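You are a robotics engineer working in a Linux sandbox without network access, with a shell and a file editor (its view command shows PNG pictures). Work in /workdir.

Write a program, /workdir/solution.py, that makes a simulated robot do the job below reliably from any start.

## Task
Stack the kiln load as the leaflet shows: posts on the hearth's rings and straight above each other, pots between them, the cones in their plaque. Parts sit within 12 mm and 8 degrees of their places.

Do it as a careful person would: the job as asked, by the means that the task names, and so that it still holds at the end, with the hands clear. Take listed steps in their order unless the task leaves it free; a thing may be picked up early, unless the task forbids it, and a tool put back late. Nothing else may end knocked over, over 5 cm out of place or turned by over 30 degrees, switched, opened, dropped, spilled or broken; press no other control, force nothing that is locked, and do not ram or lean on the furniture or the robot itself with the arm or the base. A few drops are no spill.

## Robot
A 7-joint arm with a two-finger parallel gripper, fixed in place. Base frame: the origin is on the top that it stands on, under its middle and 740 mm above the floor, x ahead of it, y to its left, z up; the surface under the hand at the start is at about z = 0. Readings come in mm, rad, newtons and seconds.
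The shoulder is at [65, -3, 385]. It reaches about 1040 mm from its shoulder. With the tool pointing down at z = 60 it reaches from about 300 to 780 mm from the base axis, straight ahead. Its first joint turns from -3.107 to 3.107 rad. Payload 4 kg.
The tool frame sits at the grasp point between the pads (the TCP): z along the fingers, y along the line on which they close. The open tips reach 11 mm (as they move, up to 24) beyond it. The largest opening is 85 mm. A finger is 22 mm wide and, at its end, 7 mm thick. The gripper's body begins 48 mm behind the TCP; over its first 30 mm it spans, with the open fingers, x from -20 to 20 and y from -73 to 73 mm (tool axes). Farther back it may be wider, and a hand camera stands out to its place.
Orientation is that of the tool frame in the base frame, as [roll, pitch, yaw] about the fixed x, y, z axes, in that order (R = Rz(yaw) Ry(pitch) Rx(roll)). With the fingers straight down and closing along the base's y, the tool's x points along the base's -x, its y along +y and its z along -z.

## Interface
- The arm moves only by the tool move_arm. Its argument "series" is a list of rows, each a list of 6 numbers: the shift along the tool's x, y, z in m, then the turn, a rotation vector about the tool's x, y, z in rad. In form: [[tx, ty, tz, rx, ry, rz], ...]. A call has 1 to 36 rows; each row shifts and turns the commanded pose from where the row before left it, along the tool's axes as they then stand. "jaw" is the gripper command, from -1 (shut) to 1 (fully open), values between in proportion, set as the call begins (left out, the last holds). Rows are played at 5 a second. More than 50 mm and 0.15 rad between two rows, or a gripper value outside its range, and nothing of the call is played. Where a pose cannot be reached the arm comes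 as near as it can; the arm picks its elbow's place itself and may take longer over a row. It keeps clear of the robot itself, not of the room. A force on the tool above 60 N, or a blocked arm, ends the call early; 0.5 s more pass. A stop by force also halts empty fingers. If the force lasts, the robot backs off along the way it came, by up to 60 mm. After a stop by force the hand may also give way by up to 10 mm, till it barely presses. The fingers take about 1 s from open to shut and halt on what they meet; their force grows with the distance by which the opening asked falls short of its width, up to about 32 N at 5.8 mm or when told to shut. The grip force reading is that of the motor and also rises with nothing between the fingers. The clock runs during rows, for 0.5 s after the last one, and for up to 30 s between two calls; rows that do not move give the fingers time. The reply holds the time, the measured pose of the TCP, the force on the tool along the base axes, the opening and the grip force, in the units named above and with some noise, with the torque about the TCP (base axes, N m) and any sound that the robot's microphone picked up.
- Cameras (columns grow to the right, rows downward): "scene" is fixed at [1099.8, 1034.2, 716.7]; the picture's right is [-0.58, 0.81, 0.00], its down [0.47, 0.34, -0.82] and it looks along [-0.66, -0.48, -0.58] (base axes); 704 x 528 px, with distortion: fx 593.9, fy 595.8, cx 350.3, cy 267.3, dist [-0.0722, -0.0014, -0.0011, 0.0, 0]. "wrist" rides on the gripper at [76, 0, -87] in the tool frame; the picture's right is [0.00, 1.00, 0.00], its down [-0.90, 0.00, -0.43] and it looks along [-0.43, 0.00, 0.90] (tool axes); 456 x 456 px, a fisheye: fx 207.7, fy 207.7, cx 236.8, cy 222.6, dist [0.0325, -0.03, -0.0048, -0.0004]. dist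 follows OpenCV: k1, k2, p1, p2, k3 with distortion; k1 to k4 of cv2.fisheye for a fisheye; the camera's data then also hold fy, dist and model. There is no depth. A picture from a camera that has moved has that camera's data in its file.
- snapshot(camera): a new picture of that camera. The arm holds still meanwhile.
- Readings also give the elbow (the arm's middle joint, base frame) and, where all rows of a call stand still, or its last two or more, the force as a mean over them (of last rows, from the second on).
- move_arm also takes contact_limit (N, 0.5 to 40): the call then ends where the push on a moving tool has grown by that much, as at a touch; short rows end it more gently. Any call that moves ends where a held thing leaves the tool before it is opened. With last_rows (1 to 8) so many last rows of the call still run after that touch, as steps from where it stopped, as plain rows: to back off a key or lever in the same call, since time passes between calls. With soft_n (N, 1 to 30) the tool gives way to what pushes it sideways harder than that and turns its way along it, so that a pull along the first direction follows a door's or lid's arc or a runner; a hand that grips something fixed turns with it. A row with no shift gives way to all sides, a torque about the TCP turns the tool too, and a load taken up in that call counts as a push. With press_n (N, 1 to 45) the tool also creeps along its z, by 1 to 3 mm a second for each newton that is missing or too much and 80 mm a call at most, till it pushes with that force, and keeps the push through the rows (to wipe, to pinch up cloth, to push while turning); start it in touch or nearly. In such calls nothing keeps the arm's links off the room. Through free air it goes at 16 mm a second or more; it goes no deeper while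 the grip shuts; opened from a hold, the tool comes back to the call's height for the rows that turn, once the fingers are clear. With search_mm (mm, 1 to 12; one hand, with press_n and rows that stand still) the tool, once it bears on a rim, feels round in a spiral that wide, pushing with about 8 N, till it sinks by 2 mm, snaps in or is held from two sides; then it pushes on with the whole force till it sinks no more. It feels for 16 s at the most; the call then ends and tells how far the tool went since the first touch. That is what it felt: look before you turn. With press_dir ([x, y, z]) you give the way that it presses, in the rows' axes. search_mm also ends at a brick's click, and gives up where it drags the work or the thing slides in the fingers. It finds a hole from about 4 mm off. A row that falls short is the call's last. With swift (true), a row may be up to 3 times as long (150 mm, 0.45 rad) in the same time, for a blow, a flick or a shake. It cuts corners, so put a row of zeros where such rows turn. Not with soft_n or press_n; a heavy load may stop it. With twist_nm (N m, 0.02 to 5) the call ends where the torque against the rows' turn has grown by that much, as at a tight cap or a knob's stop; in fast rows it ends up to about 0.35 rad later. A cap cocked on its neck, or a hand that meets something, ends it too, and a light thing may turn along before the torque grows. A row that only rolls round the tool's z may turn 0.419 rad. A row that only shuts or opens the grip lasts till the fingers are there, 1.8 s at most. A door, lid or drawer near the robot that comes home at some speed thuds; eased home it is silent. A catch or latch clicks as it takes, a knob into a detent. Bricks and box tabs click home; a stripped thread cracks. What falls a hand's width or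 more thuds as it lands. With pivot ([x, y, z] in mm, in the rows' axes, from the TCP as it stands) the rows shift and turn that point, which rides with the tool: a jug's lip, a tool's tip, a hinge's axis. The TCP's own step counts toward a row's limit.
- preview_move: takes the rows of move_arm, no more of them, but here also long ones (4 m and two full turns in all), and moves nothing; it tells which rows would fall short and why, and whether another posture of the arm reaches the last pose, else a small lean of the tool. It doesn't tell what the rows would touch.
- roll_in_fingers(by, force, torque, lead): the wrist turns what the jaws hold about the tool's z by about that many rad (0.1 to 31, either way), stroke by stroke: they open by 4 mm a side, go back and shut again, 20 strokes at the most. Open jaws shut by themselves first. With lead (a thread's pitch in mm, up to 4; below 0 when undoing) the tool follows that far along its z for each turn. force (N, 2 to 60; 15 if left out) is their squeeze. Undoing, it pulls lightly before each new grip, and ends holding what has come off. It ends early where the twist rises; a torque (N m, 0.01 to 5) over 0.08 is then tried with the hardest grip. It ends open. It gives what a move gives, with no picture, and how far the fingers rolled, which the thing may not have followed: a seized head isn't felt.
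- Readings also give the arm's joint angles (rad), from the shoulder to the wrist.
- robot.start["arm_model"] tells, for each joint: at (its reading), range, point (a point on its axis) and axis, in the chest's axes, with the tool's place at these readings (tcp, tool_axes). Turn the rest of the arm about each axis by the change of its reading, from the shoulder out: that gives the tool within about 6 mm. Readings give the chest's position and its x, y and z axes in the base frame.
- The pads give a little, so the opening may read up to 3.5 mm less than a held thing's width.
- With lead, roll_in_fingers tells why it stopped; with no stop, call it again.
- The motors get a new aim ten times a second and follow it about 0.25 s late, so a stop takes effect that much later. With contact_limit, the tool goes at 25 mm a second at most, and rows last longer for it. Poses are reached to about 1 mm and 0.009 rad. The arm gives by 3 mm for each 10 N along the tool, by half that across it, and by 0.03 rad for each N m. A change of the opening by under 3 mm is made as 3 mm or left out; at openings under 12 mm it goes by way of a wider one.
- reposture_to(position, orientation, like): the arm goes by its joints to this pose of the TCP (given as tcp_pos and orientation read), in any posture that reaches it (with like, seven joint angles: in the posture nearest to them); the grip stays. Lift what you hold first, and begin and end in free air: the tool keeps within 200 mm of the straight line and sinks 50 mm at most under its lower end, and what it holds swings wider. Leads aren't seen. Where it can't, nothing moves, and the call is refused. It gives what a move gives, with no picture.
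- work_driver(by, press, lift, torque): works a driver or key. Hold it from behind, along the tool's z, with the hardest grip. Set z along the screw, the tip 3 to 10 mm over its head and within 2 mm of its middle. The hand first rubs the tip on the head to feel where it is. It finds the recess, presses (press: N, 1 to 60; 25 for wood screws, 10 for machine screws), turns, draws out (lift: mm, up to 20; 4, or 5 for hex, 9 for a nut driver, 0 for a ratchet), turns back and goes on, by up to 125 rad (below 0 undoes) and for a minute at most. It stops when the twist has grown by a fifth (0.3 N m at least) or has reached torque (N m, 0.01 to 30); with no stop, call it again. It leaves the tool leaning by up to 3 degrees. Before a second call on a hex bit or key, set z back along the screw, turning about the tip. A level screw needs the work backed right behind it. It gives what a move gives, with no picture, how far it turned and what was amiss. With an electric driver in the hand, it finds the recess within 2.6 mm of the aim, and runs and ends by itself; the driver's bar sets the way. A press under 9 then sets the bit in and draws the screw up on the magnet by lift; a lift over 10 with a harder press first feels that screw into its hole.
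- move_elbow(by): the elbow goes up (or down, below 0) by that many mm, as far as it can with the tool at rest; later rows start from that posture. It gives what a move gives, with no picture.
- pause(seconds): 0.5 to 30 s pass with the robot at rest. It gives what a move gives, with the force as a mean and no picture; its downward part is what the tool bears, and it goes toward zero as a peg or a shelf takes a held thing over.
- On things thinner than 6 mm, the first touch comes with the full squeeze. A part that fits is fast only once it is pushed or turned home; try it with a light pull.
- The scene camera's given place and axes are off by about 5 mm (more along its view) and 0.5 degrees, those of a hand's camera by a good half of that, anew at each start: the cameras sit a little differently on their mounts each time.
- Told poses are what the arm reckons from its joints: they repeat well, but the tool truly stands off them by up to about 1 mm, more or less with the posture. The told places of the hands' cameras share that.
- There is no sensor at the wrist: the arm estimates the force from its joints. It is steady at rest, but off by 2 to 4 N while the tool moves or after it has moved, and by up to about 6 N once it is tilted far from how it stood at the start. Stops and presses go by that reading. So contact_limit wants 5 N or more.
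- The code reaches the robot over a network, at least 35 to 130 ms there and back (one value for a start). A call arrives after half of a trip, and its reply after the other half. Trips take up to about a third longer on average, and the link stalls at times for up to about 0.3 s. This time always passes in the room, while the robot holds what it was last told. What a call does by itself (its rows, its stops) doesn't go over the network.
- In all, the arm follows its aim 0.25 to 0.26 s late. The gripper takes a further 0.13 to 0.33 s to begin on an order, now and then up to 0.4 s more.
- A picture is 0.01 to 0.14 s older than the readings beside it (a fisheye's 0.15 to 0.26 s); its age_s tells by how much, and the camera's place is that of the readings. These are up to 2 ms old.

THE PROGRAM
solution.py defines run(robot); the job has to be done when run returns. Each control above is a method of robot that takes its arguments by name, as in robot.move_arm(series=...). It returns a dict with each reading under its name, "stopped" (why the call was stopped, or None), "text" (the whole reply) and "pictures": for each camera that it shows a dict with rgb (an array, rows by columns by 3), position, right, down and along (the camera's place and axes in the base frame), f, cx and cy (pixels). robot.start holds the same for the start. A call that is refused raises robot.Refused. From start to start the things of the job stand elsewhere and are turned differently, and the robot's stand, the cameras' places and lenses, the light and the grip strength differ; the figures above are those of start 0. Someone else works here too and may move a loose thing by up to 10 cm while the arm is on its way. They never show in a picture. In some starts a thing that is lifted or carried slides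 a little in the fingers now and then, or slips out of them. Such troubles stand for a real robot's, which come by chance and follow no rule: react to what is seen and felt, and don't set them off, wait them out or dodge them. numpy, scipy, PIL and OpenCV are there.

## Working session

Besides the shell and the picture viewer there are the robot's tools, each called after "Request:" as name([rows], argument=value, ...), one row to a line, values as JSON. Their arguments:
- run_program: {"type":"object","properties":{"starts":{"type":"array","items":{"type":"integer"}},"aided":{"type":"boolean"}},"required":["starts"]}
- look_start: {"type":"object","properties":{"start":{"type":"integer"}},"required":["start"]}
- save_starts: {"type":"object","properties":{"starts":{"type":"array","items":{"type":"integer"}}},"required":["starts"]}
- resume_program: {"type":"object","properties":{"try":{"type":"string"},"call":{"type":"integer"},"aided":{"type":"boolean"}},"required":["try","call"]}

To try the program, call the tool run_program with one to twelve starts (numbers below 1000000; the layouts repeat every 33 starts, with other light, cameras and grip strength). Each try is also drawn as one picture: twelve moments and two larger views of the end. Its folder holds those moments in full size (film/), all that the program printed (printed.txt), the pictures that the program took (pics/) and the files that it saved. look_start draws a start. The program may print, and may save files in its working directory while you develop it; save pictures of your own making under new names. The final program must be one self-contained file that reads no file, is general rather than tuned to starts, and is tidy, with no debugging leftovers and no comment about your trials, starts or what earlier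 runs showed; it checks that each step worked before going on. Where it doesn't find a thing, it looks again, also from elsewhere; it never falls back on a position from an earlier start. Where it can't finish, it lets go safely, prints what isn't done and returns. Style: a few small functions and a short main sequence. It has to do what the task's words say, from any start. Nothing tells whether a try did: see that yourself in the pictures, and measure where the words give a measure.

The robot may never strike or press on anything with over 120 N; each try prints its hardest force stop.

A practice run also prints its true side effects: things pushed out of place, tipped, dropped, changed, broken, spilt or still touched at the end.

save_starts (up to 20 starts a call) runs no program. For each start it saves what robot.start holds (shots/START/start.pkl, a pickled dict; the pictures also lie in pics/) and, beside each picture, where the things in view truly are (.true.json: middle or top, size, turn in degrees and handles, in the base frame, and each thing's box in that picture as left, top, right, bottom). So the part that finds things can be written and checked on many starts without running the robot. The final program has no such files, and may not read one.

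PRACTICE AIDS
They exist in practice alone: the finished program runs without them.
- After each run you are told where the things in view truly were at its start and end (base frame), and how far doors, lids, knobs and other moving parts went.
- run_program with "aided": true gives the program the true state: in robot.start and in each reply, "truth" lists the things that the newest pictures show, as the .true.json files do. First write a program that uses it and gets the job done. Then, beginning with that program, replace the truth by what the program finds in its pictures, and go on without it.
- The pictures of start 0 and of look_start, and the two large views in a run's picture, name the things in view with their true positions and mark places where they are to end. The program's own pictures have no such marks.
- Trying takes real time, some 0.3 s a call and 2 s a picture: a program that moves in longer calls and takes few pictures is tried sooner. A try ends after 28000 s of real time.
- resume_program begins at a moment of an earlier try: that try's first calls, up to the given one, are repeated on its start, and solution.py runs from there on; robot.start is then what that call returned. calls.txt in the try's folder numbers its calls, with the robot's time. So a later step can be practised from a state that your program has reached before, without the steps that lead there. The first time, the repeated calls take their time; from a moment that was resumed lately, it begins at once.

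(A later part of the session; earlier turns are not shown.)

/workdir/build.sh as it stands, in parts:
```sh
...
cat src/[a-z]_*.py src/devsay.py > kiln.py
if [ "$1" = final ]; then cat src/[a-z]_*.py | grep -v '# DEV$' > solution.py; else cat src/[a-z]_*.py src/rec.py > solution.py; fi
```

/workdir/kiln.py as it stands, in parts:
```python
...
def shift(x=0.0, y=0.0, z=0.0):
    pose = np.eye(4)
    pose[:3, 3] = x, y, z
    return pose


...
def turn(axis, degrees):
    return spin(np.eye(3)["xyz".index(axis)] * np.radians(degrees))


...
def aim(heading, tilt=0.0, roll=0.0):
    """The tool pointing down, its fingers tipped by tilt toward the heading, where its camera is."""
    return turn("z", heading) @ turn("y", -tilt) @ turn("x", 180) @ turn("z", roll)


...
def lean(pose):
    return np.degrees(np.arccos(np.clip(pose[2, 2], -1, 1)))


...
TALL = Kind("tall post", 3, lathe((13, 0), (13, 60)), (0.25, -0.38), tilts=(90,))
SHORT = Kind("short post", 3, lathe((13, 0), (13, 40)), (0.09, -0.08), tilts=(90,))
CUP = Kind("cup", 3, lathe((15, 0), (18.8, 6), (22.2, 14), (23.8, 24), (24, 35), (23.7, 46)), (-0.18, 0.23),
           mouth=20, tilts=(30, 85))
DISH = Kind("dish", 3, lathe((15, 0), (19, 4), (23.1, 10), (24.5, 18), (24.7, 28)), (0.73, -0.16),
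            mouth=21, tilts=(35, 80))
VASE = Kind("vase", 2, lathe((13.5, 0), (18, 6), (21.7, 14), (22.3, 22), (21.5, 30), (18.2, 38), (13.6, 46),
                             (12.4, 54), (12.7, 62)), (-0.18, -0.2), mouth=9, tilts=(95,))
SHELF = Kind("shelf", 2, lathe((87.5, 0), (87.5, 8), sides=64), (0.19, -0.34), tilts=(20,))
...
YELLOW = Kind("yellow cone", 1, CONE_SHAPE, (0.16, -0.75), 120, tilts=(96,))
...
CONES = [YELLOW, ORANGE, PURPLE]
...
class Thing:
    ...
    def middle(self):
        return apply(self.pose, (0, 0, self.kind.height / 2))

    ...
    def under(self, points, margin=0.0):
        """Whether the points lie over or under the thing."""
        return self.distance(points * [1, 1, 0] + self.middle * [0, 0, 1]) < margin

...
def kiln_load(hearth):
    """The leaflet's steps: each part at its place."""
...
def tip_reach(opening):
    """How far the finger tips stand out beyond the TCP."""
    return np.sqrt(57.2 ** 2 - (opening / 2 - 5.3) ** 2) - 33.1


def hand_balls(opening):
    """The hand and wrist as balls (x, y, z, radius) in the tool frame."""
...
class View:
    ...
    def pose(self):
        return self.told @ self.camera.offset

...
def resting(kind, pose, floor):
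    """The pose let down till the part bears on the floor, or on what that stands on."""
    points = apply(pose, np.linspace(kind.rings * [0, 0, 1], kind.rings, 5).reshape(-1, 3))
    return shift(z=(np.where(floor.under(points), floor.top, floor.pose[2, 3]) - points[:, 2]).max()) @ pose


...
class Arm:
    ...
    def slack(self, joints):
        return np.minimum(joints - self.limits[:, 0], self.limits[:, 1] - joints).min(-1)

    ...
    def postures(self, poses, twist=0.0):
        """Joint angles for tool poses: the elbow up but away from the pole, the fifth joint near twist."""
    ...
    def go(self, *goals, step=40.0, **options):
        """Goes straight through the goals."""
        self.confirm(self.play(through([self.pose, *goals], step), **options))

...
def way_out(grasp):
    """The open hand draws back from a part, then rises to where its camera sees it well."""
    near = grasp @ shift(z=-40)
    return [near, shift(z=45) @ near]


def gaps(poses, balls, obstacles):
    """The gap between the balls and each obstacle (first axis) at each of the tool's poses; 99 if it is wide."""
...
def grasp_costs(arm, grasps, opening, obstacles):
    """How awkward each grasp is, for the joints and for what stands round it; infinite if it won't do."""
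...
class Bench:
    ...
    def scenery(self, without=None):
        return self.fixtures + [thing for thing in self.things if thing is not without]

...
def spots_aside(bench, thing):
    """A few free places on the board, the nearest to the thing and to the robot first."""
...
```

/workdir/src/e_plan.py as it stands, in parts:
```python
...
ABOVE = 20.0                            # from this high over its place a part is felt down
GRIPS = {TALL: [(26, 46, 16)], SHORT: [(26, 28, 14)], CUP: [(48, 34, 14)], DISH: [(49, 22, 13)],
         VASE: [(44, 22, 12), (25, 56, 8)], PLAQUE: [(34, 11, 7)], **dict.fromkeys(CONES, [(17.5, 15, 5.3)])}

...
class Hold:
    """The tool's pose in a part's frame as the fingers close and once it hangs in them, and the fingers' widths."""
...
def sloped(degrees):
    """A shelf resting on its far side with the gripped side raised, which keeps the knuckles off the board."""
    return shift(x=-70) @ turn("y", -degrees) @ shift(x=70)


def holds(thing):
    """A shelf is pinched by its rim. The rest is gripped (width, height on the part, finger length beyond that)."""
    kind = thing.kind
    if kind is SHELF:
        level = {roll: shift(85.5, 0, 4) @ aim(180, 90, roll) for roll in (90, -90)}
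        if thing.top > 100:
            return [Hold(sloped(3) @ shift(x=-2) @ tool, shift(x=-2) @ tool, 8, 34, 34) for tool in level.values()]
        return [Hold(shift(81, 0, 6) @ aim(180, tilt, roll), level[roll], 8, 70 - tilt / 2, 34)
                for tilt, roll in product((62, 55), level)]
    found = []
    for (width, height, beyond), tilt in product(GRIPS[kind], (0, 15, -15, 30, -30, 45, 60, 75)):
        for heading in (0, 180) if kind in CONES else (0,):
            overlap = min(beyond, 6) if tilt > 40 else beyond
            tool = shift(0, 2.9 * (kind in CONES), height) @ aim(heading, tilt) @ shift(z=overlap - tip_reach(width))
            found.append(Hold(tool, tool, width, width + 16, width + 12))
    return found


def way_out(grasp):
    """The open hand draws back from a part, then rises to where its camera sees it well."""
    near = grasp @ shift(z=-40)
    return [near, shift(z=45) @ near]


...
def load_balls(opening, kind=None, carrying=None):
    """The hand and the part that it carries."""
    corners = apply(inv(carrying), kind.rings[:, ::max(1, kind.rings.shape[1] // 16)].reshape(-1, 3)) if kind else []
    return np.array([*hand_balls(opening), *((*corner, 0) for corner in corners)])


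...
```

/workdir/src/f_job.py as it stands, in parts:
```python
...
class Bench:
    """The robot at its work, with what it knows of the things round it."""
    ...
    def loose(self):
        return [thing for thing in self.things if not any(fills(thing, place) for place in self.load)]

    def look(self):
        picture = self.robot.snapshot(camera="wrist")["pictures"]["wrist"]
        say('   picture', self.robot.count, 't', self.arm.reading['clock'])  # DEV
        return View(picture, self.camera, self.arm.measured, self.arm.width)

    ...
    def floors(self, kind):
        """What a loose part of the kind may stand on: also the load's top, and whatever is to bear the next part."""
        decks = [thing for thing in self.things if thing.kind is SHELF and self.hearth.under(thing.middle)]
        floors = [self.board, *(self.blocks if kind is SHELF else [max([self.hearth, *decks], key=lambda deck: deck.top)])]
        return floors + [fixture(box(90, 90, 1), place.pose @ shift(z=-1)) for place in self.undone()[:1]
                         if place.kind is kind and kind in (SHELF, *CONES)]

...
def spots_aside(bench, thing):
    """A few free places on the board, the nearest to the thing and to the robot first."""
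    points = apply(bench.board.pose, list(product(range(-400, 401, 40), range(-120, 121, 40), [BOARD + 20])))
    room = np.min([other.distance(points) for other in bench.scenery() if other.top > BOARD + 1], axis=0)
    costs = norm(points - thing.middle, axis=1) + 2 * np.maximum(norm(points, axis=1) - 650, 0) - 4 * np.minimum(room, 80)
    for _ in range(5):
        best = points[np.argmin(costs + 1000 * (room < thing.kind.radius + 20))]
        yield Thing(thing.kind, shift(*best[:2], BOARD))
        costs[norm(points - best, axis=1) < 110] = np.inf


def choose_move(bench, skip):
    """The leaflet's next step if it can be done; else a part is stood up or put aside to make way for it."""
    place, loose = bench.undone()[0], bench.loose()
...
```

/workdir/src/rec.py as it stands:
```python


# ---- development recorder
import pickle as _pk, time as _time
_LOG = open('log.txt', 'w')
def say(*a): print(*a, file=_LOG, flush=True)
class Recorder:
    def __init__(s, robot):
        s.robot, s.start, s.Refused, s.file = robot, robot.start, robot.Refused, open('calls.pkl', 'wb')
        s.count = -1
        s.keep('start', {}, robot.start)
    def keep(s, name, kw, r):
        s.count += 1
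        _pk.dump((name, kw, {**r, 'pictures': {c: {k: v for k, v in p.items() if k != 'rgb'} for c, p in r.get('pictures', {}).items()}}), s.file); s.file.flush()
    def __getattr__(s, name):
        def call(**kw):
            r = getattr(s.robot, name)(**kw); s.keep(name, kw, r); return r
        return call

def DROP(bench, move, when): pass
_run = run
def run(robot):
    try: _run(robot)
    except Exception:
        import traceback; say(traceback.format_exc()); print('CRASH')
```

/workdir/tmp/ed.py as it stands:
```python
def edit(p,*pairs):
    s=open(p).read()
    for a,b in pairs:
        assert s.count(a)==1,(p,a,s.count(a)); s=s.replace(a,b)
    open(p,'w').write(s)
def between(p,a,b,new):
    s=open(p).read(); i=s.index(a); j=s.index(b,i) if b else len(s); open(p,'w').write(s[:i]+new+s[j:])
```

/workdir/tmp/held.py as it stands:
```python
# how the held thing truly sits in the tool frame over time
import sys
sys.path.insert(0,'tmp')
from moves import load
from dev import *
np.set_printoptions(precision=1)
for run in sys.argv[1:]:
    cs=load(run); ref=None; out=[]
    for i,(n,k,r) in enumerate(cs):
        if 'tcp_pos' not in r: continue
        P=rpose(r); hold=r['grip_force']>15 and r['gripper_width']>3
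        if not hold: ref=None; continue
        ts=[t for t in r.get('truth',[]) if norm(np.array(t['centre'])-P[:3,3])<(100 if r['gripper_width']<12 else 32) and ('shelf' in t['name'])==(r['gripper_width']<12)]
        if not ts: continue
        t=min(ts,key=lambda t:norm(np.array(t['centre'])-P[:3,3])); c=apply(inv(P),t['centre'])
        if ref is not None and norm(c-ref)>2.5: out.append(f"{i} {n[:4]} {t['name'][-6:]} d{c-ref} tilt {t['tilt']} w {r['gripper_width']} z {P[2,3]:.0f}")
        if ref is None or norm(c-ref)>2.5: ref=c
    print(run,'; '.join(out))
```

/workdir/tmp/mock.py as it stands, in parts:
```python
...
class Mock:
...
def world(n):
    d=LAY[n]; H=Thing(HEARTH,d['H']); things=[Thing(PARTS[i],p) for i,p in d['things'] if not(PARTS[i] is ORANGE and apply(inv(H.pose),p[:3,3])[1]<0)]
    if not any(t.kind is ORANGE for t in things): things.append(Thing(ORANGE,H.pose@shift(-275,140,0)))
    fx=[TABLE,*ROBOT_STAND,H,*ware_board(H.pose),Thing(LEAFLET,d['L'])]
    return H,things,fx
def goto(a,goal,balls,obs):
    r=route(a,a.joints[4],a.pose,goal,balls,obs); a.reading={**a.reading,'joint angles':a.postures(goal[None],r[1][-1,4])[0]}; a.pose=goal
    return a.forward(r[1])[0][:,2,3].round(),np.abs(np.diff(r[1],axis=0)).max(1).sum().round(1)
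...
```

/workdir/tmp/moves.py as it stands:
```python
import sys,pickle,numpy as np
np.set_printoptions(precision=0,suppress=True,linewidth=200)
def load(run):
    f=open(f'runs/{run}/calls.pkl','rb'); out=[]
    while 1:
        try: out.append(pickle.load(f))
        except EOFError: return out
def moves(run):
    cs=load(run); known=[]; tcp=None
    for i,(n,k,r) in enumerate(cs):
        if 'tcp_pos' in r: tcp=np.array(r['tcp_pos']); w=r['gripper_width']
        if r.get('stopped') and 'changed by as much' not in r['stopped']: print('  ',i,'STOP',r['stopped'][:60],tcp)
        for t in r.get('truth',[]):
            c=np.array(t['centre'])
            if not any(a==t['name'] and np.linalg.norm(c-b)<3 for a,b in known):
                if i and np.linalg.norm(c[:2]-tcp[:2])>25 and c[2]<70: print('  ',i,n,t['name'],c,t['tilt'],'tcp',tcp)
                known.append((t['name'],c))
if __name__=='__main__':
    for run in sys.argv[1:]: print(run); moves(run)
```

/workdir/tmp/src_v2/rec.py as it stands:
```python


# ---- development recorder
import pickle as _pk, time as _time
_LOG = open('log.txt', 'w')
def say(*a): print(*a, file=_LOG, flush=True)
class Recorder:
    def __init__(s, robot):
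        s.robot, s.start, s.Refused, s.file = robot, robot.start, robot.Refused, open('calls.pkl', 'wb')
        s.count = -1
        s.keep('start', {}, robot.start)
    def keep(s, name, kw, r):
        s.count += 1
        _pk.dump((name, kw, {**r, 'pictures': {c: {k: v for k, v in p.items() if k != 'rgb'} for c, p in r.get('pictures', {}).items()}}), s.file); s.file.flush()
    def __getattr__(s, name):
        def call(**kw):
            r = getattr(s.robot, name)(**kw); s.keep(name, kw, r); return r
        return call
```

View /workdir/runs/016_start12/film.png

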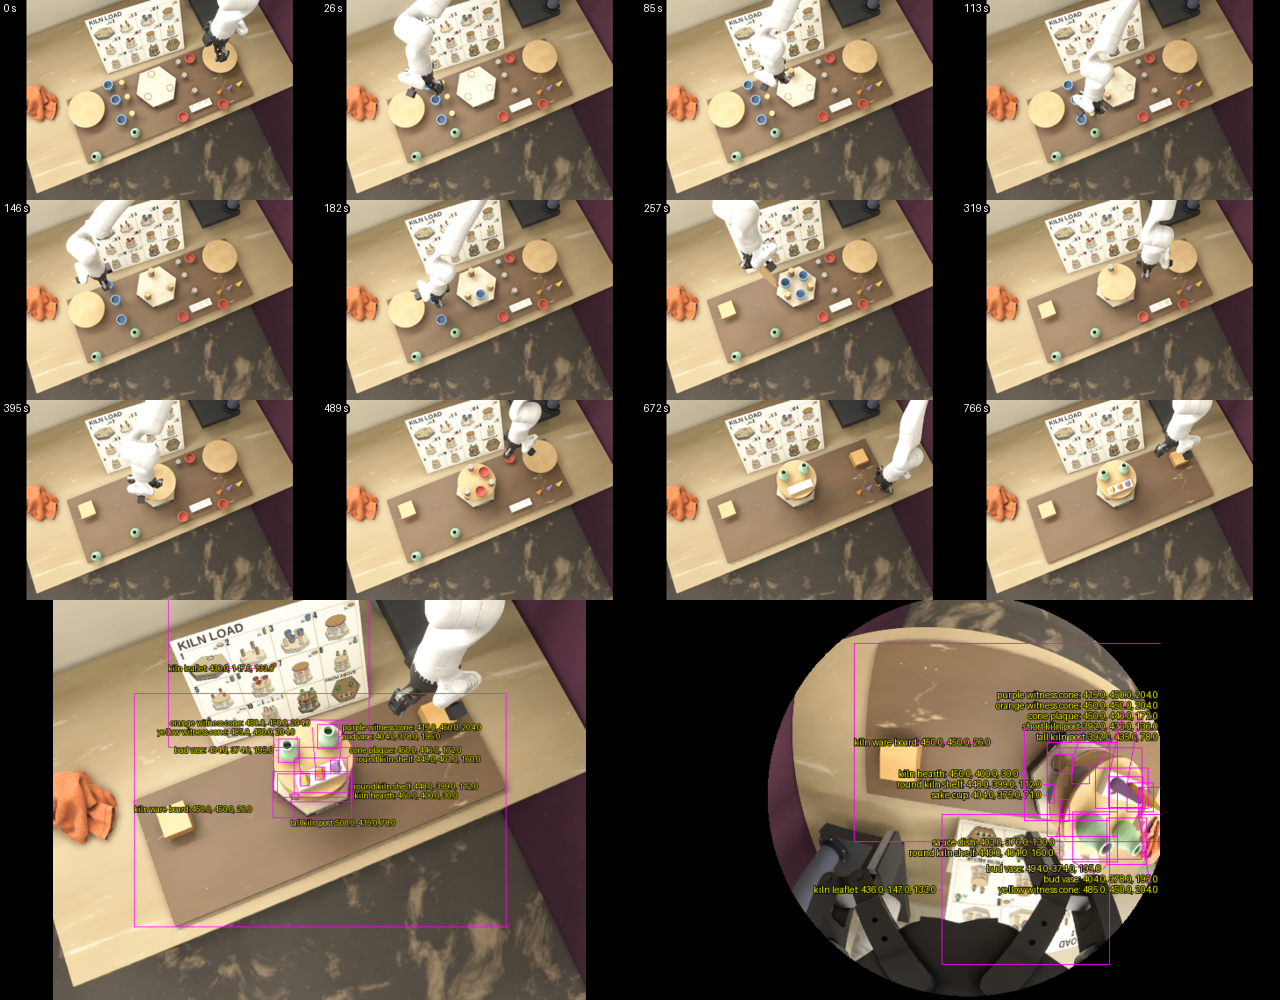

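```bash
cd /workdir; cat > tmp/stats.py <<'E'
import re,sys,glob,collections,numpy as np
np.set_printoptions(precision=2,suppress=True,linewidth=200)
Q=collections.defaultdict(list); T=collections.defaultdict(list); G=collections.defaultdict(list)
q=lambda m: m[0]*min(1,m[1]/.4)*min(1,m[2]/.5)
for f in sorted(sum((glob.glob(f'runs/{p}*/log.txt') for p in sys.argv[1:]),[])):
    phase=None; kind=None; n=0
    for l in open(f):
        a=[np.array(x.replace(',',' ').split(),float) for x in re.findall(r'\[([^\]]*)\]',l)] if l.startswith(('   refit','   in hand','   touch')) else 0
        if l.startswith('   from'): kind=l[8:l.index(' [')]; phase=iter(['hover','near']); cur=None
        if l.startswith('   picture') and phase and not last.startswith('   picture'): cur=next(phase,None)
        if l.startswith('   refit '+str(kind)) and phase and cur:
            Q[kind,cur].append((q(a[1]),np.linalg.norm(a[0]),f[5:-8])); cur=None
        if l.startswith('   touch'): T[kind].append((a[0][2],f[5:-8])); phase=iter(['placed'])
        if l.startswith('   grip'): G[kind].append(float(l.split()[1]))
        if l.startswith(('TROUBLE','Traceback')): print(f[5:-8],l.strip()[:110]); phase=None
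        last=l
for k in sorted(Q):
    s=sorted(Q[k]); d=sorted(Q[k],key=lambda x:-x[1]); print(*k,len(s),'q',np.array([x[0] for x in s[:2]]),s[0][2][9:],round(s[len(s)//2][0],2),'shift',np.array([x[1] for x in d[:3]]).round(1),d[0][2][9:],round(d[len(d)//2][1],1))
for k in sorted(T): s=sorted(T[k]); print(k,len(s),'touch',np.array([x[0] for x in s])[[0,len(s)//2,-3,-2,-1]],s[-1][1],'grip',np.percentile(G[k],[0,5,50,100]))
E
python tmp/stats.py 016; OMP_NUM_THREADS=1 python tmp/moves.py $(ls runs | grep ^016) | cut -c1-150;  OMP_NUM_THREADS=1 python tmp/held.py $(ls runs | grep ^016) | cut -c1-400
```

```text
016_start12 TROUBLE the held thing left the tool; the commanded pose is now the measured one 182
cup hover 18 q [0.95 0.96] 6 0.97 shift [1.5 1.4 1.3] 2 0.7
cup near 18 q [0.94 0.94] 8 0.96 shift [0.7 0.5 0.5] 2 0.3
cup placed 18 q [0.82 0.91] 6 0.96 shift [1.6 1.6 1.5] 8 0.7
dish hover 18 q [0.92 0.93] 6 0.95 shift [2.5 2.1 1.6] 4 1.0
dish near 18 q [0.92 0.92] 8 0.95 shift [2.3 1.8 0.9] 2 0.3
dish placed 18 q [0.92 0.94] 6 0.96 shift [2.6 1.9 1.5] 2 0.9
orange cone hover 6 q [0.76 0.77] 12 0.78 shift [1.5 1.2 1. ] 8 0.7
orange cone near 6 q [0.8  0.81] 2 0.85 shift [0.5 0.4 0.3] 14 0.2
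orange cone placed 6 q [0.59 0.65] 6 0.68 shift [2.3 2.2 1.7] 6 1.3
plaque hover 6 q [0.87 0.91] 6 0.93 shift [0.9 0.9 0.6] 6 0.5
plaque near 6 q [0.84 0.89] 6 0.92 shift [0.4 0.3 0.3] 2 0.2
plaque placed 6 q [0.76 0.85] 4 0.88 shift [2.  1.7 1.6] 12 1.1
purple cone hover 6 q [0.77 0.77] 4 0.8 shift [1.9 1.1 1. ] 6 0.8
purple cone near 6 q [0.81 0.81] 8 0.83 shift [0.7 0.7 0.6] 6 0.5
purple cone placed 6 q [0.61 0.67] 6 0.7 shift [3.  1.7 1.2] 12 1.1
shelf hover 12 q [0.67 0.79] 4 0.83 shift [2.4 2.  1.7] 14 0.9
shelf near 1 q [0.86] 4 0.86 shift [0.7] 4 0.7
shelf placed 12 q [0.86 0.88] 12 0.92 shift [3.9 3.  2.6] 4 2.0
short post hover 19 q [0.74 0.8 ] 2 0.86 shift [0.8 0.8 0.7] 8 0.6
short post near 19 q [0.75 0.75] 8 0.83 shift [0.8 0.7 0.6] 2 0.3
short post placed 18 q [0.66 0.78] 6 0.9 shift [2.3 2.2 1.9] 2 0.9
tall post hover 18 q [0.86 0.88] 14 0.91 shift [1.5 1.3 1. ] 12 0.6
tall post near 18 q [0.79 0.79] 12 0.89 shift [0.5 0.5 0.4] 14 0.3
tall post placed 18 q [0.69 0.72] 6 0.78 shift [1.7 1.3 1.2] 4 0.7
vase hover 12 q [0.9  0.91] 8 0.95 shift [1.3 1.3 1.1] 8 0.7
vase near 12 q [0.92 0.92] 6 0.95 shift [0.8 0.7 0.6] 12 0.4
vase placed 12 q [0.69 0.69] 12 0.96 shift [3.8 2.6 1.7] 12 0.9
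yellow cone hover 6 q [0.73 0.77] 4 0.79 shift [1.2 1.2 1. ] 4 0.8
yellow cone near 6 q [0.81 0.81] 8 0.82 shift [0.9 0.7 0.6] 4 0.5
yellow cone placed 6 q [0.54 0.6 ] 6 0.65 shift [2.3 2.  1.9] 2 1.4
cup 18 touch [-0.06  0.74  1.04  1.14  1.38] 016_start2 grip [47.2  47.45 47.65 47.7 ]
dish 18 touch [0.22 0.72 1.05 1.42 1.45] 016_start14 grip [48.  48.  49.2 49.7]
orange cone 6 touch [-0.2  0.2  0.2  0.2  0.4] 016_start2 grip [17.   17.02 17.2  17.3 ]
plaque 6 touch [-0.19  0.31  0.31  1.41  3.11] 016_start12 grip [33.9 33.9 34.  34. ]
purple cone 6 touch [0.  0.4 0.4 0.6 1.5] 016_start14 grip [17.   17.02 17.2  17.3 ]
shelf 12 touch [-4.64 -4.34 -4.14 -4.04 -3.94] 016_start4 grip [18.  18.5 20.  23.5]
short post 18 touch [-0.08  0.32  0.82  0.95  1.52] 016_start6 grip [25.5 25.5 25.7 26.1]
tall post 18 touch [-0.52  0.62  1.02  1.08  2.32] 016_start14 grip [25.5 25.5 25.7 26.1]
vase 12 touch [-0.11  0.55  0.88  1.05  1.68] 016_start12 grip [25.5 25.5 25.7 26. ]
yellow cone 6 touch [0.  0.5 0.5 0.8 1.9] 016_start14 grip [17.   17.02 17.2  17.3 ]
016_start12
   182 STOP the held thing left the tool; the commanded pose is now the  [499. 434. 205.]
016_start14
016_start2
016_start4
016_start6
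016_start8
016_start12 137 repo  shelf d[0.3 2.7 0.4] tilt 66 w 8.2 z 286; 143 move  shelf d[ 0.5 -2.5 -0.4] tilt 2 w 8.2 z 119; 306 repo  shelf d[-0.5  2.5  0. ] tilt 5 w 8.2 z 339
016_start14 140 repo  shelf d[-0.9  2.5 -0.4] tilt 34 w 8.1 z 266
016_start2 240 move e dish d[ 0.9 -1.5 -2.9] tilt 10 w 47.6 z 149; 278 repo  shelf d[0.1 2.6 0.4] tilt 46 w 8.0 z 272
016_start4 136 move  shelf d[-0.2 11.8  1.4] tilt 36 w 8.0 z 202; 275 move  shelf d[ 1.  -2.5  0.4] tilt 29 w 8.0 z 241
016_start6 
016_start8 273 repo  shelf d[ 0.   2.8 -0. ] tilt 46 w 8.1 z 271
```

```bash
cd /workdir && grep -n -B9 -A32 TROUBLE runs/016_start12/log.txt | cut -c1-150; OMP_NUM_THREADS=1 python - <<'E'
import sys
sys.path.insert(0,'tmp')
from moves import load
import numpy as np
cs=load('016_start12')
for i in range(176,188):
    n,k,r=cs[i]; print(i,n,len(k.get('series',[])),r.get('clock'),r.get('tcp_pos'),r.get('gripper_width'),r.get('stopped'),[(t['centre'],t['tilt']) for t in r['truth'] if 'short' in t['name']])
print(cs[182][2]['text'][:600])
E
```

```text
166-STEP short post [506.98 434.6  116.  ] 0 2 2
167-   options 2902 [2, 2, 3]
168-   from short post [301.7  400.97  12.  ] to [506.98 434.6  116.  ] tilt 0 0 width 26
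169-   picture 173 t 318.6
170-   refit short post [0.47 0.3  0.  ] 0.0 [0.9  0.84 1.  ] [302.18 401.28  12.  ]
171-   picture 176 t 321.5
172-   refit short post [0.33 0.3  0.  ] 0.0 [0.88 0.82 1.  ] [302.51 401.57  12.  ]
173-   grip 25.7 20.6 [2.6, 0.1, 1.7] [ 0.01 -0.2   0.18]
174-   lifted 25.7 [2.68, 1.08, 0.47]
175:TROUBLE the held thing left the tool; the commanded pose is now the measured one 182
176-   picture 187 t 342.6
177-   picture 191 t 349.4
178-   picture 195 t 357.0
179-   picture 199 t 361.7
180-   refit shelf [-0.45  0.09  0.  ] 0.0 [0.75 0.8  3.54] [446.99 399.8  108.  ]
181-   refit short post [-0.79  0.15  0.  ] 0.0 [0.62 0.74 3.66] [449.06 335.4  116.  ]
182-   found shelf [100.43 381.3   56.  ] 0 0.93
183-   found dish [388.86 585.11  26.  ] 0 0.94
184-   found dish [184.43 604.14  26.  ] 0 0.93
185-   found dish [237.32 327.67  26.  ] 0 0.9
186-   found vase [833.5  601.25  43.  ] 0 0.93
187-   found vase [625.79 569.28  43.  ] 0 0.91
188-      tilted? yellow cone [ 64.95 541.07  42.  ] 0.61 [ 71.66 540.86  19.49] 111 0.34
189-   found yellow cone [ 64.95 541.07  42.  ] 0 0.61
190-      tilted? orange cone [174.81 540.83  42.  ] 0.66 [171.26 541.14  18.92] 101 0.24
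191-   found orange cone [174.81 540.83  42.  ] 0 0.66
192-      tilted? purple cone [119.54 541.47  42.  ] 0.66 [125.8  540.68  20.78] 100 0.34
193-   found purple cone [119.54 541.47  42.  ] 0 0.66
194-   found plaque [284.76 566.14  20.  ] 0 0.74
195-      tilted? short post [301.7  326.35  32.  ] 0.82 [296.53 319.4   21.14] 77 0.33
196-   found short post [504.01 442.24 136.  ] 0 0.88
197-   found short post [301.7  326.35  32.  ] 0 0.82
198-STEP short post [506.98 434.6  116.  ] 1 1 1
199-   options 2268 [0, 0, 1]
200-   from short post [504.01 442.24 116.  ] to [506.98 434.6  116.  ] tilt 0 0 width 26
201-   picture 203 t 374.8
202-   refit short post [ 0.43 -0.42  0.  ] 0.0 [0.9  0.86 1.  ] [504.44 441.82 116.  ]
203-   picture 206 t 377.7
204-   refit short post [ 0.06 -0.09  0.  ] 0.0 [0.89 0.89 1.  ] [504.5  441.73 116.  ]
205-   grip 26.1 20.9 [1.6, -1.0, 2.4] [ 0.24  0.09 -0.12]
206-   lifted 26.1 [2.78, -0.99, 0.21]
207-   touch [0.12 0.2  0.22] [1.6, -0.8, 2.3] True 26.1
176 snapshot 0 None None None None [([302.0, 325.0, 32.0], 0), ([302.0, 400.0, 32.0], 0), ([450.0, 335.0, 136.0], 0)]
177 move_arm 12 324.7 [302.3, 401.4, 49.2] 42.5 None [([302.0, 325.0, 32.0], 0), ([302.0, 400.0, 32.0], 0), ([450.0, 335.0, 136.0], 0)]
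178 move_arm 1 326.6 [302.4, 401.4, 49.4] 25.7 None [([302.0, 325.0, 32.0], 0), ([303.0, 401.0, 32.0], 0), ([450.0, 335.0, 136.0], 0)]
179 move_arm 5 328.2 [302.3, 401.3, 74.6] 25.7 None [([302.0, 325.0, 32.0], 0), ([303.0, 401.0, 57.0], 0), ([450.0, 335.0, 136.0], 0)]
180 move_arm 5 329.8 [302.5, 402.1, 161.0] 25.7 None [([302.0, 325.0, 32.0], 0), ([302.0, 402.0, 121.0], 3), ([450.0, 335.0, 136.0], 0)]
181 reposture_to 0 331.4 [404.4, 417.6, 204.6] 25.7 None [([302.0, 325.0, 32.0], 0), ([404.0, 418.0, 165.0], 3), ([450.0, 335.0, 136.0], 0)]
182 reposture_to 0 333.2 [499.3, 434.5, 204.9] 0.0 the held thing left the tool; the commanded pose is now the measured one [([302.0, 325.0, 32.0], 0), ([504.0, 442.0, 136.0], 0), ([450.0, 335.0, 136.0], 0)]
183 move_arm 8 335.4 [499.0, 434.0, 290.6] 0.0 None [([302.0, 325.0, 32.0], 0), ([504.0, 442.0, 136.0], 0), ([450.0, 335.0, 136.0], 0)]
184 reposture_to 0 337.5 [359.1, 418.3, 280.9] 0.0 None [([302.0, 325.0, 32.0], 0), ([504.0, 442.0, 136.0], 0), ([450.0, 335.0, 136.0], 0)]
185 reposture_to 0 340.0 [219.5, 401.2, 271.7] 0.0 None [([302.0, 325.0, 32.0], 0), ([504.0, 442.0, 136.0], 0), ([450.0, 335.0, 136.0], 0)]
186 move_arm 3 342.6 [219.6, 401.2, 271.5] 84.6 None [([302.0, 325.0, 32.0], 0), ([504.0, 442.0, 136.0], 0), ([450.0, 335.0, 136.0], 0)]
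187 snapshot 0 None None None None [([302.0, 325.0, 32.0], 0), ([504.0, 442.0, 136.0], 0), ([450.0, 335.0, 136.0], 0)]
clock: 333.2
tcp_pos: [499.3, 434.5, 204.9]
orientation: [-3.136, -0.004, 2.367]
ft_force: [1.2, -0.4, 0.3]
moment: [0.1, 0.11, 0.01]
gripper_width: 0.0
grip_force: 16.8
joint angles: [0.78, 0.909, 0.01, 1.082, -0.012, 1.155, 1.597]
elbow: [299.9, 229.9, 643.0]
chest position: [0.1, -0.1, 384.8]
chest axes: [[1.0, 0.0, 0.0], [0.0, 1.0, 0.0], [0.0, 0.0, 1.0]]
stopped: the held thing left the tool; the commanded pose is now the measured one
```

```bash
cd /workdir && python - <<'E'
from ed import *
J='src/f_job.py'; P='src/e_plan.py'
between(P,'def holds(thing):','def way_out','''def holds(thing):
    """The ways to grip a part. A shelf is pinched by its rim, and a fallen cone by its two upper faces."""
    kind, found = thing.kind, []
    if kind is SHELF:
        for roll in (90, -90):
            level = shift(85.5, 0, 4) @ aim(180, 90, roll)
            on_block = [Hold(shift(81, 0, 6) @ aim(180, tilt, roll), level, 8, 70 - tilt / 2, 34) for tilt in (62, 55)]
            found += on_block if thing.top < 100 else [Hold(sloped(3) @ level, level, 8, 34, 34)]
    elif kind in CONES and lean(thing.pose) > 60:
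        tool = shift(0, -4.4, 13) @ aim(-90, 88) @ shift(z=-tip_reach(18))
        found = [Hold(tool, tool, 18, 34, 30)]
    else:
        headings = (0, 180) if kind in CONES else (0,)
        for (width, height, beyond), tilt, heading in product(GRIPS[kind], (0, 15, -15, 30, -30, 45, 60, 75), headings):
            overlap = min(beyond, 6) if tilt > 40 else beyond
            tool = shift(0, 2.9 * (kind in CONES), height) @ aim(heading, tilt) @ shift(z=overlap - tip_reach(width))
            found.append(Hold(tool, tool, width, width + 16, width + 12))
    return found


''')
edit(P,("GRIPS = {TALL: [(26, 46, 16)], SHORT: [(26, 28, 14)], CUP: [(48, 34, 14)], DISH: [(49, 22, 13)],\n",
"# Grips: the part's width, the height on it, and how far the finger tips go beyond that.\nGRIPS = {TALL: [(26, 46, 16)], SHORT: [(26, 28, 14)], CUP: [(48, 34, 14)], DISH: [(49, 22, 13)],\n"))
edit(J,('"""A few free places on the board, the nearest to the thing and to the robot first."""','"""A few free places on the board, the nearest to the thing and to the robot first; then the free blocks."""'),
('''        costs[norm(points - best, axis=1) < 110] = np.inf
''','''        costs[norm(points - best, axis=1) < 110] = np.inf
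    for block in bench.blocks:
        if not any(block.under(other.middle) for other in bench.things):
            yield Thing(thing.kind, shift(*block.middle[:2], block.top))
'''),
('''        floors = [self.board, *(self.blocks if kind is SHELF else [max([self.hearth, *decks], key=lambda deck: deck.top)])]
''','''        floors = [self.board] + self.blocks * (kind is SHELF or len(decks) == 2)
        floors += [max([self.hearth, *decks], key=lambda deck: deck.top)] * (kind is not SHELF)
'''))
import lib
keys={n:round(float(lib.load(n)['pictures']['scene']['position'][0]),1) for n in [0]+list(range(2,33))+[34]}
assert len(set(keys.values()))==len(keys)
between('src/rec.py','def DROP','_run =','''KEYS = %r
SCHEDULE = {}
_seen = {}
def DROP(bench, move, when):
    n = {v: k for k, v in KEYS.items()}.get(round(float(bench.robot.start['pictures']['scene']['position'][0]), 1))
    key = move.thing.kind.name, when
    _seen[key] = _seen.get(key, 0) + 1
    how = SCHEDULE.get(n, {}).get((*key, _seen[key]))
    if not how: return
    arm = bench.arm; say('DROP', n, key, how)
    if 'off' in how: move.release = shift(*how['off']) @ move.release; return
    if 'down' in how: arm.go(shift(z=how['down']) @ move.release)
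    arm.go(shift(*how.get('by', (0, 0, 0))) @ arm.pose)
    arm.go(arm.pose @ turn('y', how.get('tilt', 0)), step=20)
    arm.go(opening=move.hold.opening); arm.go(shift(z=60) @ arm.pose); arm.go(opening=0)
''' % keys)
edit('src/rec.py',('SCHEDULE = {}','''SCHEDULE = {
 0: {('tall post','lifted',1): dict(tilt=40), ('vase','lifted',1): dict(tilt=50)},
 9: {('cup','lifted',1): dict(tilt=65), ('short post','lifted',1): dict(tilt=55)},
 11: {('tall post','carried',2): dict(down=15, tilt=40), ('dish','lifted',1): dict(tilt=65)},
 5: {('cup','carried',2): dict(by=(22, 10, 0)), ('short post','carried',3): dict(down=15, tilt=55)},
 7: {('shelf','carried',1): dict(off=(8, 6, 0)), ('shelf','carried',3): dict(off=(-7, -7, 0)), ('vase','carried',2): dict(down=15, tilt=50)},
 3: {('yellow cone','lifted',1): dict(tilt=30), ('plaque','carried',1): dict(down=30, tilt=15, by=(10, -15, 0))},
}'''))
E
./build.sh; cat > tmp/lying.py <<'E'
import sys; sys.path.insert(0,'tmp')
from mock import *
n=int(sys.argv[1]); H,things,fx=world(n)
for kind,tilt in ((YELLOW,96),(TALL,90),(SHORT,90),(CUP,85),(VASE,95),(DISH,80)):
  for yaw in (0,90,180,270):
    H,things,fx=world(n); b=Bench(Mock(n)); b.hearth=H; b.fixtures=fx; b.board,*b.blocks=fx[-4:-1]; b.things=things; b.load=kiln_load(H.pose)
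    for p in b.load:
        if p.kind is kind: break
        t=next(t for t in b.loose() if t.kind is p.kind); t.pose=p.pose
    for t in [t for t in b.things if t.kind is kind][1:]: b.things.remove(t)
    t=next(t for t in b.things if t.kind is kind); t.pose=resting(kind,shift(*t.middle)@turn('z',yaw)@turn('x',tilt)@shift(z=-kind.height/2),b.board)
    goto(b.arm,H.pose@shift(210,10,260)@aim(45,15),load_balls(85),fx+things); t0=time.time()
    try: m=choose_move(b,0); print(kind.name,yaw,'->',m.thing.kind.name,m.goal[:3,3],round(180-lean(m.grasp)),round(180-lean(m.release)),m.hold.width,f'{time.time()-t0:.0f}s',flush=True)
    except Trouble as e: print(kind.name,yaw,e,f'{time.time()-t0:.0f}s',flush=True)
E
export OMP_NUM_THREADS=1; (timeout 550 python tmp/lying.py 0 > tmp/o1 2>&1 & timeout 550 python tmp/lying.py 3 > tmp/o2 2>&1; wait); paste tmp/o1 tmp/o2
```

```text
yellow cone 0 -> purple cone [250. 490.  12.] 0 0 17.5 0s	yellow cone 0 -> purple cone [150. 490.  12.] 15 15 17.5 0s
yellow cone 90 -> purple cone [250. 490.  12.] 0 0 17.5 0s	yellow cone 90 -> purple cone [150. 490.  12.] 0 0 17.5 0s
yellow cone 180 -> purple cone [250. 490.  12.] 0 0 17.5 0s	yellow cone 180 -> purple cone [150. 490.  12.] 15 15 17.5 0s
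yellow cone 270 -> purple cone [250. 490.  12.] 0 0 17.5 0s	yellow cone 270 -> purple cone [150. 490.  12.] 0 0 17.5 0s
tall post 0 -> tall post [410. 570.  12.] 15 75 26 0s	tall post 0 -> tall post [510. 410.  12.] 30 60 26 0s
tall post 90 -> tall post [610. 410.  12.] 30 60 26 0s	tall post 90 -> tall post [510. 410.  12.] 30 60 26 0s
tall post 180 -> tall post [410. 570.  12.] 15 75 26 0s	tall post 180 -> tall post [510. 410.  12.] 30 60 26 0s
tall post 270 -> tall post [610. 410.  12.] 30 60 26 0s	tall post 270 -> tall post [510. 410.  12.] 30 60 26 0s
short post 0 no short post was found that can be brought to its place 1s	short post 0 no short post was found that can be brought to its place 1s
short post 90 -> short post [800. 380.  52.] 15 75 26 1s	short post 90 -> dish [150. 490.  12.] 15 15 49 1s
short post 180 no short post was found that can be brought to its place 1s	short post 180 no short post was found that can be brought to its place 1s
short post 270 -> short post [800. 380.  52.] 15 75 26 1s	short post 270 -> dish [150. 490.  12.] 15 15 49 1s
cup 0 -> cup [610. 330.  12.] 25 60 48 0s	cup 0 -> cup [510. 410.  12.] 25 60 48 0s
cup 90 no cup was found that can be brought to its place 0s	cup 90 -> cup [510. 410.  12.] 29 60 48 0s
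cup 180 -> cup [610. 330.  12.] 38 60 48 0s	cup 180 -> cup [510. 410.  12.] 29 60 48 0s
cup 270 -> cup [610. 330.  12.] 25 60 48 0s	cup 270 -> cup [510. 410.  12.] 25 60 48 0s
vase 0 -> vase [610. 330.  12.] 50 45 25 0s	vase 0 -> vase [510. 490.  12.] 50 45 44 0s
vase 90 no vase was found that can be brought to its place 0s	vase 90 no vase was found that can be brought to its place 0s
vase 180 no vase was found that can be brought to its place 0s	vase 180 no vase was found that can be brought to its place 0s
vase 270 -> vase [610. 330.  12.] 50 45 25 0s	vase 270 -> vase [510. 490.  12.] 50 45 44 1s
dish 0 -> dish [290. 330.  12.] 24 60 49 0s	dish 0 -> dish [700. 380.  52.] 15 75 49 1s
dish 90 -> dish [290. 330.  12.] 37 45 49 0s	dish 90 -> dish [150. 450.  12.] 37 45 49 0s
dish 180 -> dish [250. 450.  12.] 43 45 49 0s	dish 180 no dish was found that can be brought to its place 0s
dish 270 -> dish [800. 380.  52.] 5 75 49 1s	dish 270 -> dish [700. 380.  52.] 5 75 49 1s
```

```bash
cd /workdir && cat > tmp/lying2.py <<'E'
import sys; sys.path.insert(0,'tmp')
from mock import *
n=0
for kind,tilt,yaw in ((YELLOW,96,0),(YELLOW,96,180),(SHORT,90,0),(CUP,85,90),(VASE,95,90),(VASE,95,180)):
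    H,things,fx=world(n); b=Bench(Mock(n)); b.hearth=H; b.fixtures=fx; b.board,*b.blocks=fx[-4:-1]; b.things=things; b.load=kiln_load(H.pose)
    for p in b.load:
        if p.kind is kind: break
        t=next(t for t in b.loose() if t.kind is p.kind); t.pose=p.pose
    for t in [t for t in b.things if t.kind is kind][1:]: b.things.remove(t)
    t=next(t for t in b.things if t.kind is kind); t.pose=resting(kind,shift(*t.middle)@turn('z',yaw)@turn('x',tilt)@shift(z=-kind.height/2),b.board)
    print(kind.name,yaw,t.middle,t.pose[:3,2]); others=b.scenery(t)
    for h in holds(t):
        turns=np.array([turn('z',y) for y in np.arange(0,360,kind.repeat or 15)]); g=t.pose@turns@h.closing; i=np.argmin(g[:,2,2]); g=g[i]
        if g[2,2]>-.6: continue
        ways=np.array([g,g@shift(z=-20),*way_out(g),shift(z=25)@g,shift(z=50)@g]); room=gaps(ways,hand_balls(h.opening),others).min(-1); j=room.argmin()
        print('  w',h.width,'tilt',round(180-lean(g)),'slack',b.arm.slack(b.arm.postures(ways)).min().round(2),'room',room.min().round(1),others[j].kind.name,j,'release',[int(np.isfinite(grasp_costs(b.arm,s.pose@turns@h.carrying,h.release,others)).sum()) for s in spots_aside(b,t)])
E
OMP_NUM_THREADS=1 python tmp/lying2.py
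```

```text
yellow cone 0 [ 67.8  542.85  16.63] [ 0.   -0.99 -0.1 ]
  w 18 tilt 8 slack -0.07 room -0.3 purple cone 26 release [0, 0, 0, 0, 0, 0, 0]
yellow cone 180 [ 67.8  542.85  16.63] [ 0.    0.99 -0.1 ]
  w 18 tilt 8 slack 0.27 room -1.8 purple cone 26 release [0, 0, 0, 0, 0, 0, 0]
short post 0 [302. 325.  25.] [ 0. -1.  0.]
  w 26 tilt 45 slack 0.04 room -39.8 leaflet 8 release [10, 8, 5, 3, 3, 7]
  w 26 tilt 30 slack -0.09 room -16.9 leaflet 8 release [0, 1, 4, 0, 1, 6]
  w 26 tilt 15 slack 0.04 room 5.8 leaflet 8 release [0, 0, 0, 0, 0, 2]
cup 90 [745.   252.    23.62] [ 1.   -0.    0.09]
  w 48 tilt 40 slack -0.16 room -11.4 shelf 12 release [8, 4, 10, 11, 4]
  w 48 tilt 25 slack -0.03 room -7.6 shelf 12 release [1, 2, 3, 0, 3]
  w 48 tilt 10 slack -0.03 room -2.5 shelf 12 release [0, 0, 0, 0, 0]
vase 90 [706.   574.    33.43] [ 1.   -0.   -0.09]
  w 44 tilt 50 slack -0.18 room 12.1 fixture 5 release [2, 2, 5, 2, 9, 6, 7]
  w 44 tilt 35 slack -0.03 room 14.7 fixture 5 release [0, 2, 4, 2, 3, 4, 5]
  w 44 tilt 20 slack -0.03 room 16.5 fixture 5 release [0, 0, 0, 0, 0, 0, 1]
  w 25 tilt 50 slack -0.19 room 9.2 fixture 5 release [6, 4, 5, 2, 8, 7, 7]
  w 25 tilt 35 slack -0.03 room 10.5 fixture 5 release [0, 3, 4, 2, 5, 4, 8]
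  w 25 tilt 20 slack -0.03 room 12.1 fixture 5 release [0, 0, 4, 2, 1, 0, 1]
vase 180 [706.   574.    33.43] [ 0.    1.   -0.09]
  w 44 tilt 50 slack -0.13 room 13.2 fixture 5 release [2, 2, 5, 2, 9, 6, 7]
  w 44 tilt 35 slack -0.03 room 14.7 fixture 5 release [0, 2, 4, 2, 3, 4, 5]
  w 44 tilt 20 slack -0.03 room 16.5 fixture 5 release [0, 0, 0, 0, 0, 0, 1]
  w 25 tilt 50 slack -0.14 room 9.2 fixture 5 release [6, 4, 5, 2, 8, 7, 7]
  w 25 tilt 35 slack -0.03 room 10.5 fixture 5 release [0, 3, 4, 2, 5, 4, 8]
  w 25 tilt 20 slack -0.03 room 12.1 fixture 5 release [0, 0, 4, 2, 1, 0, 1]
```

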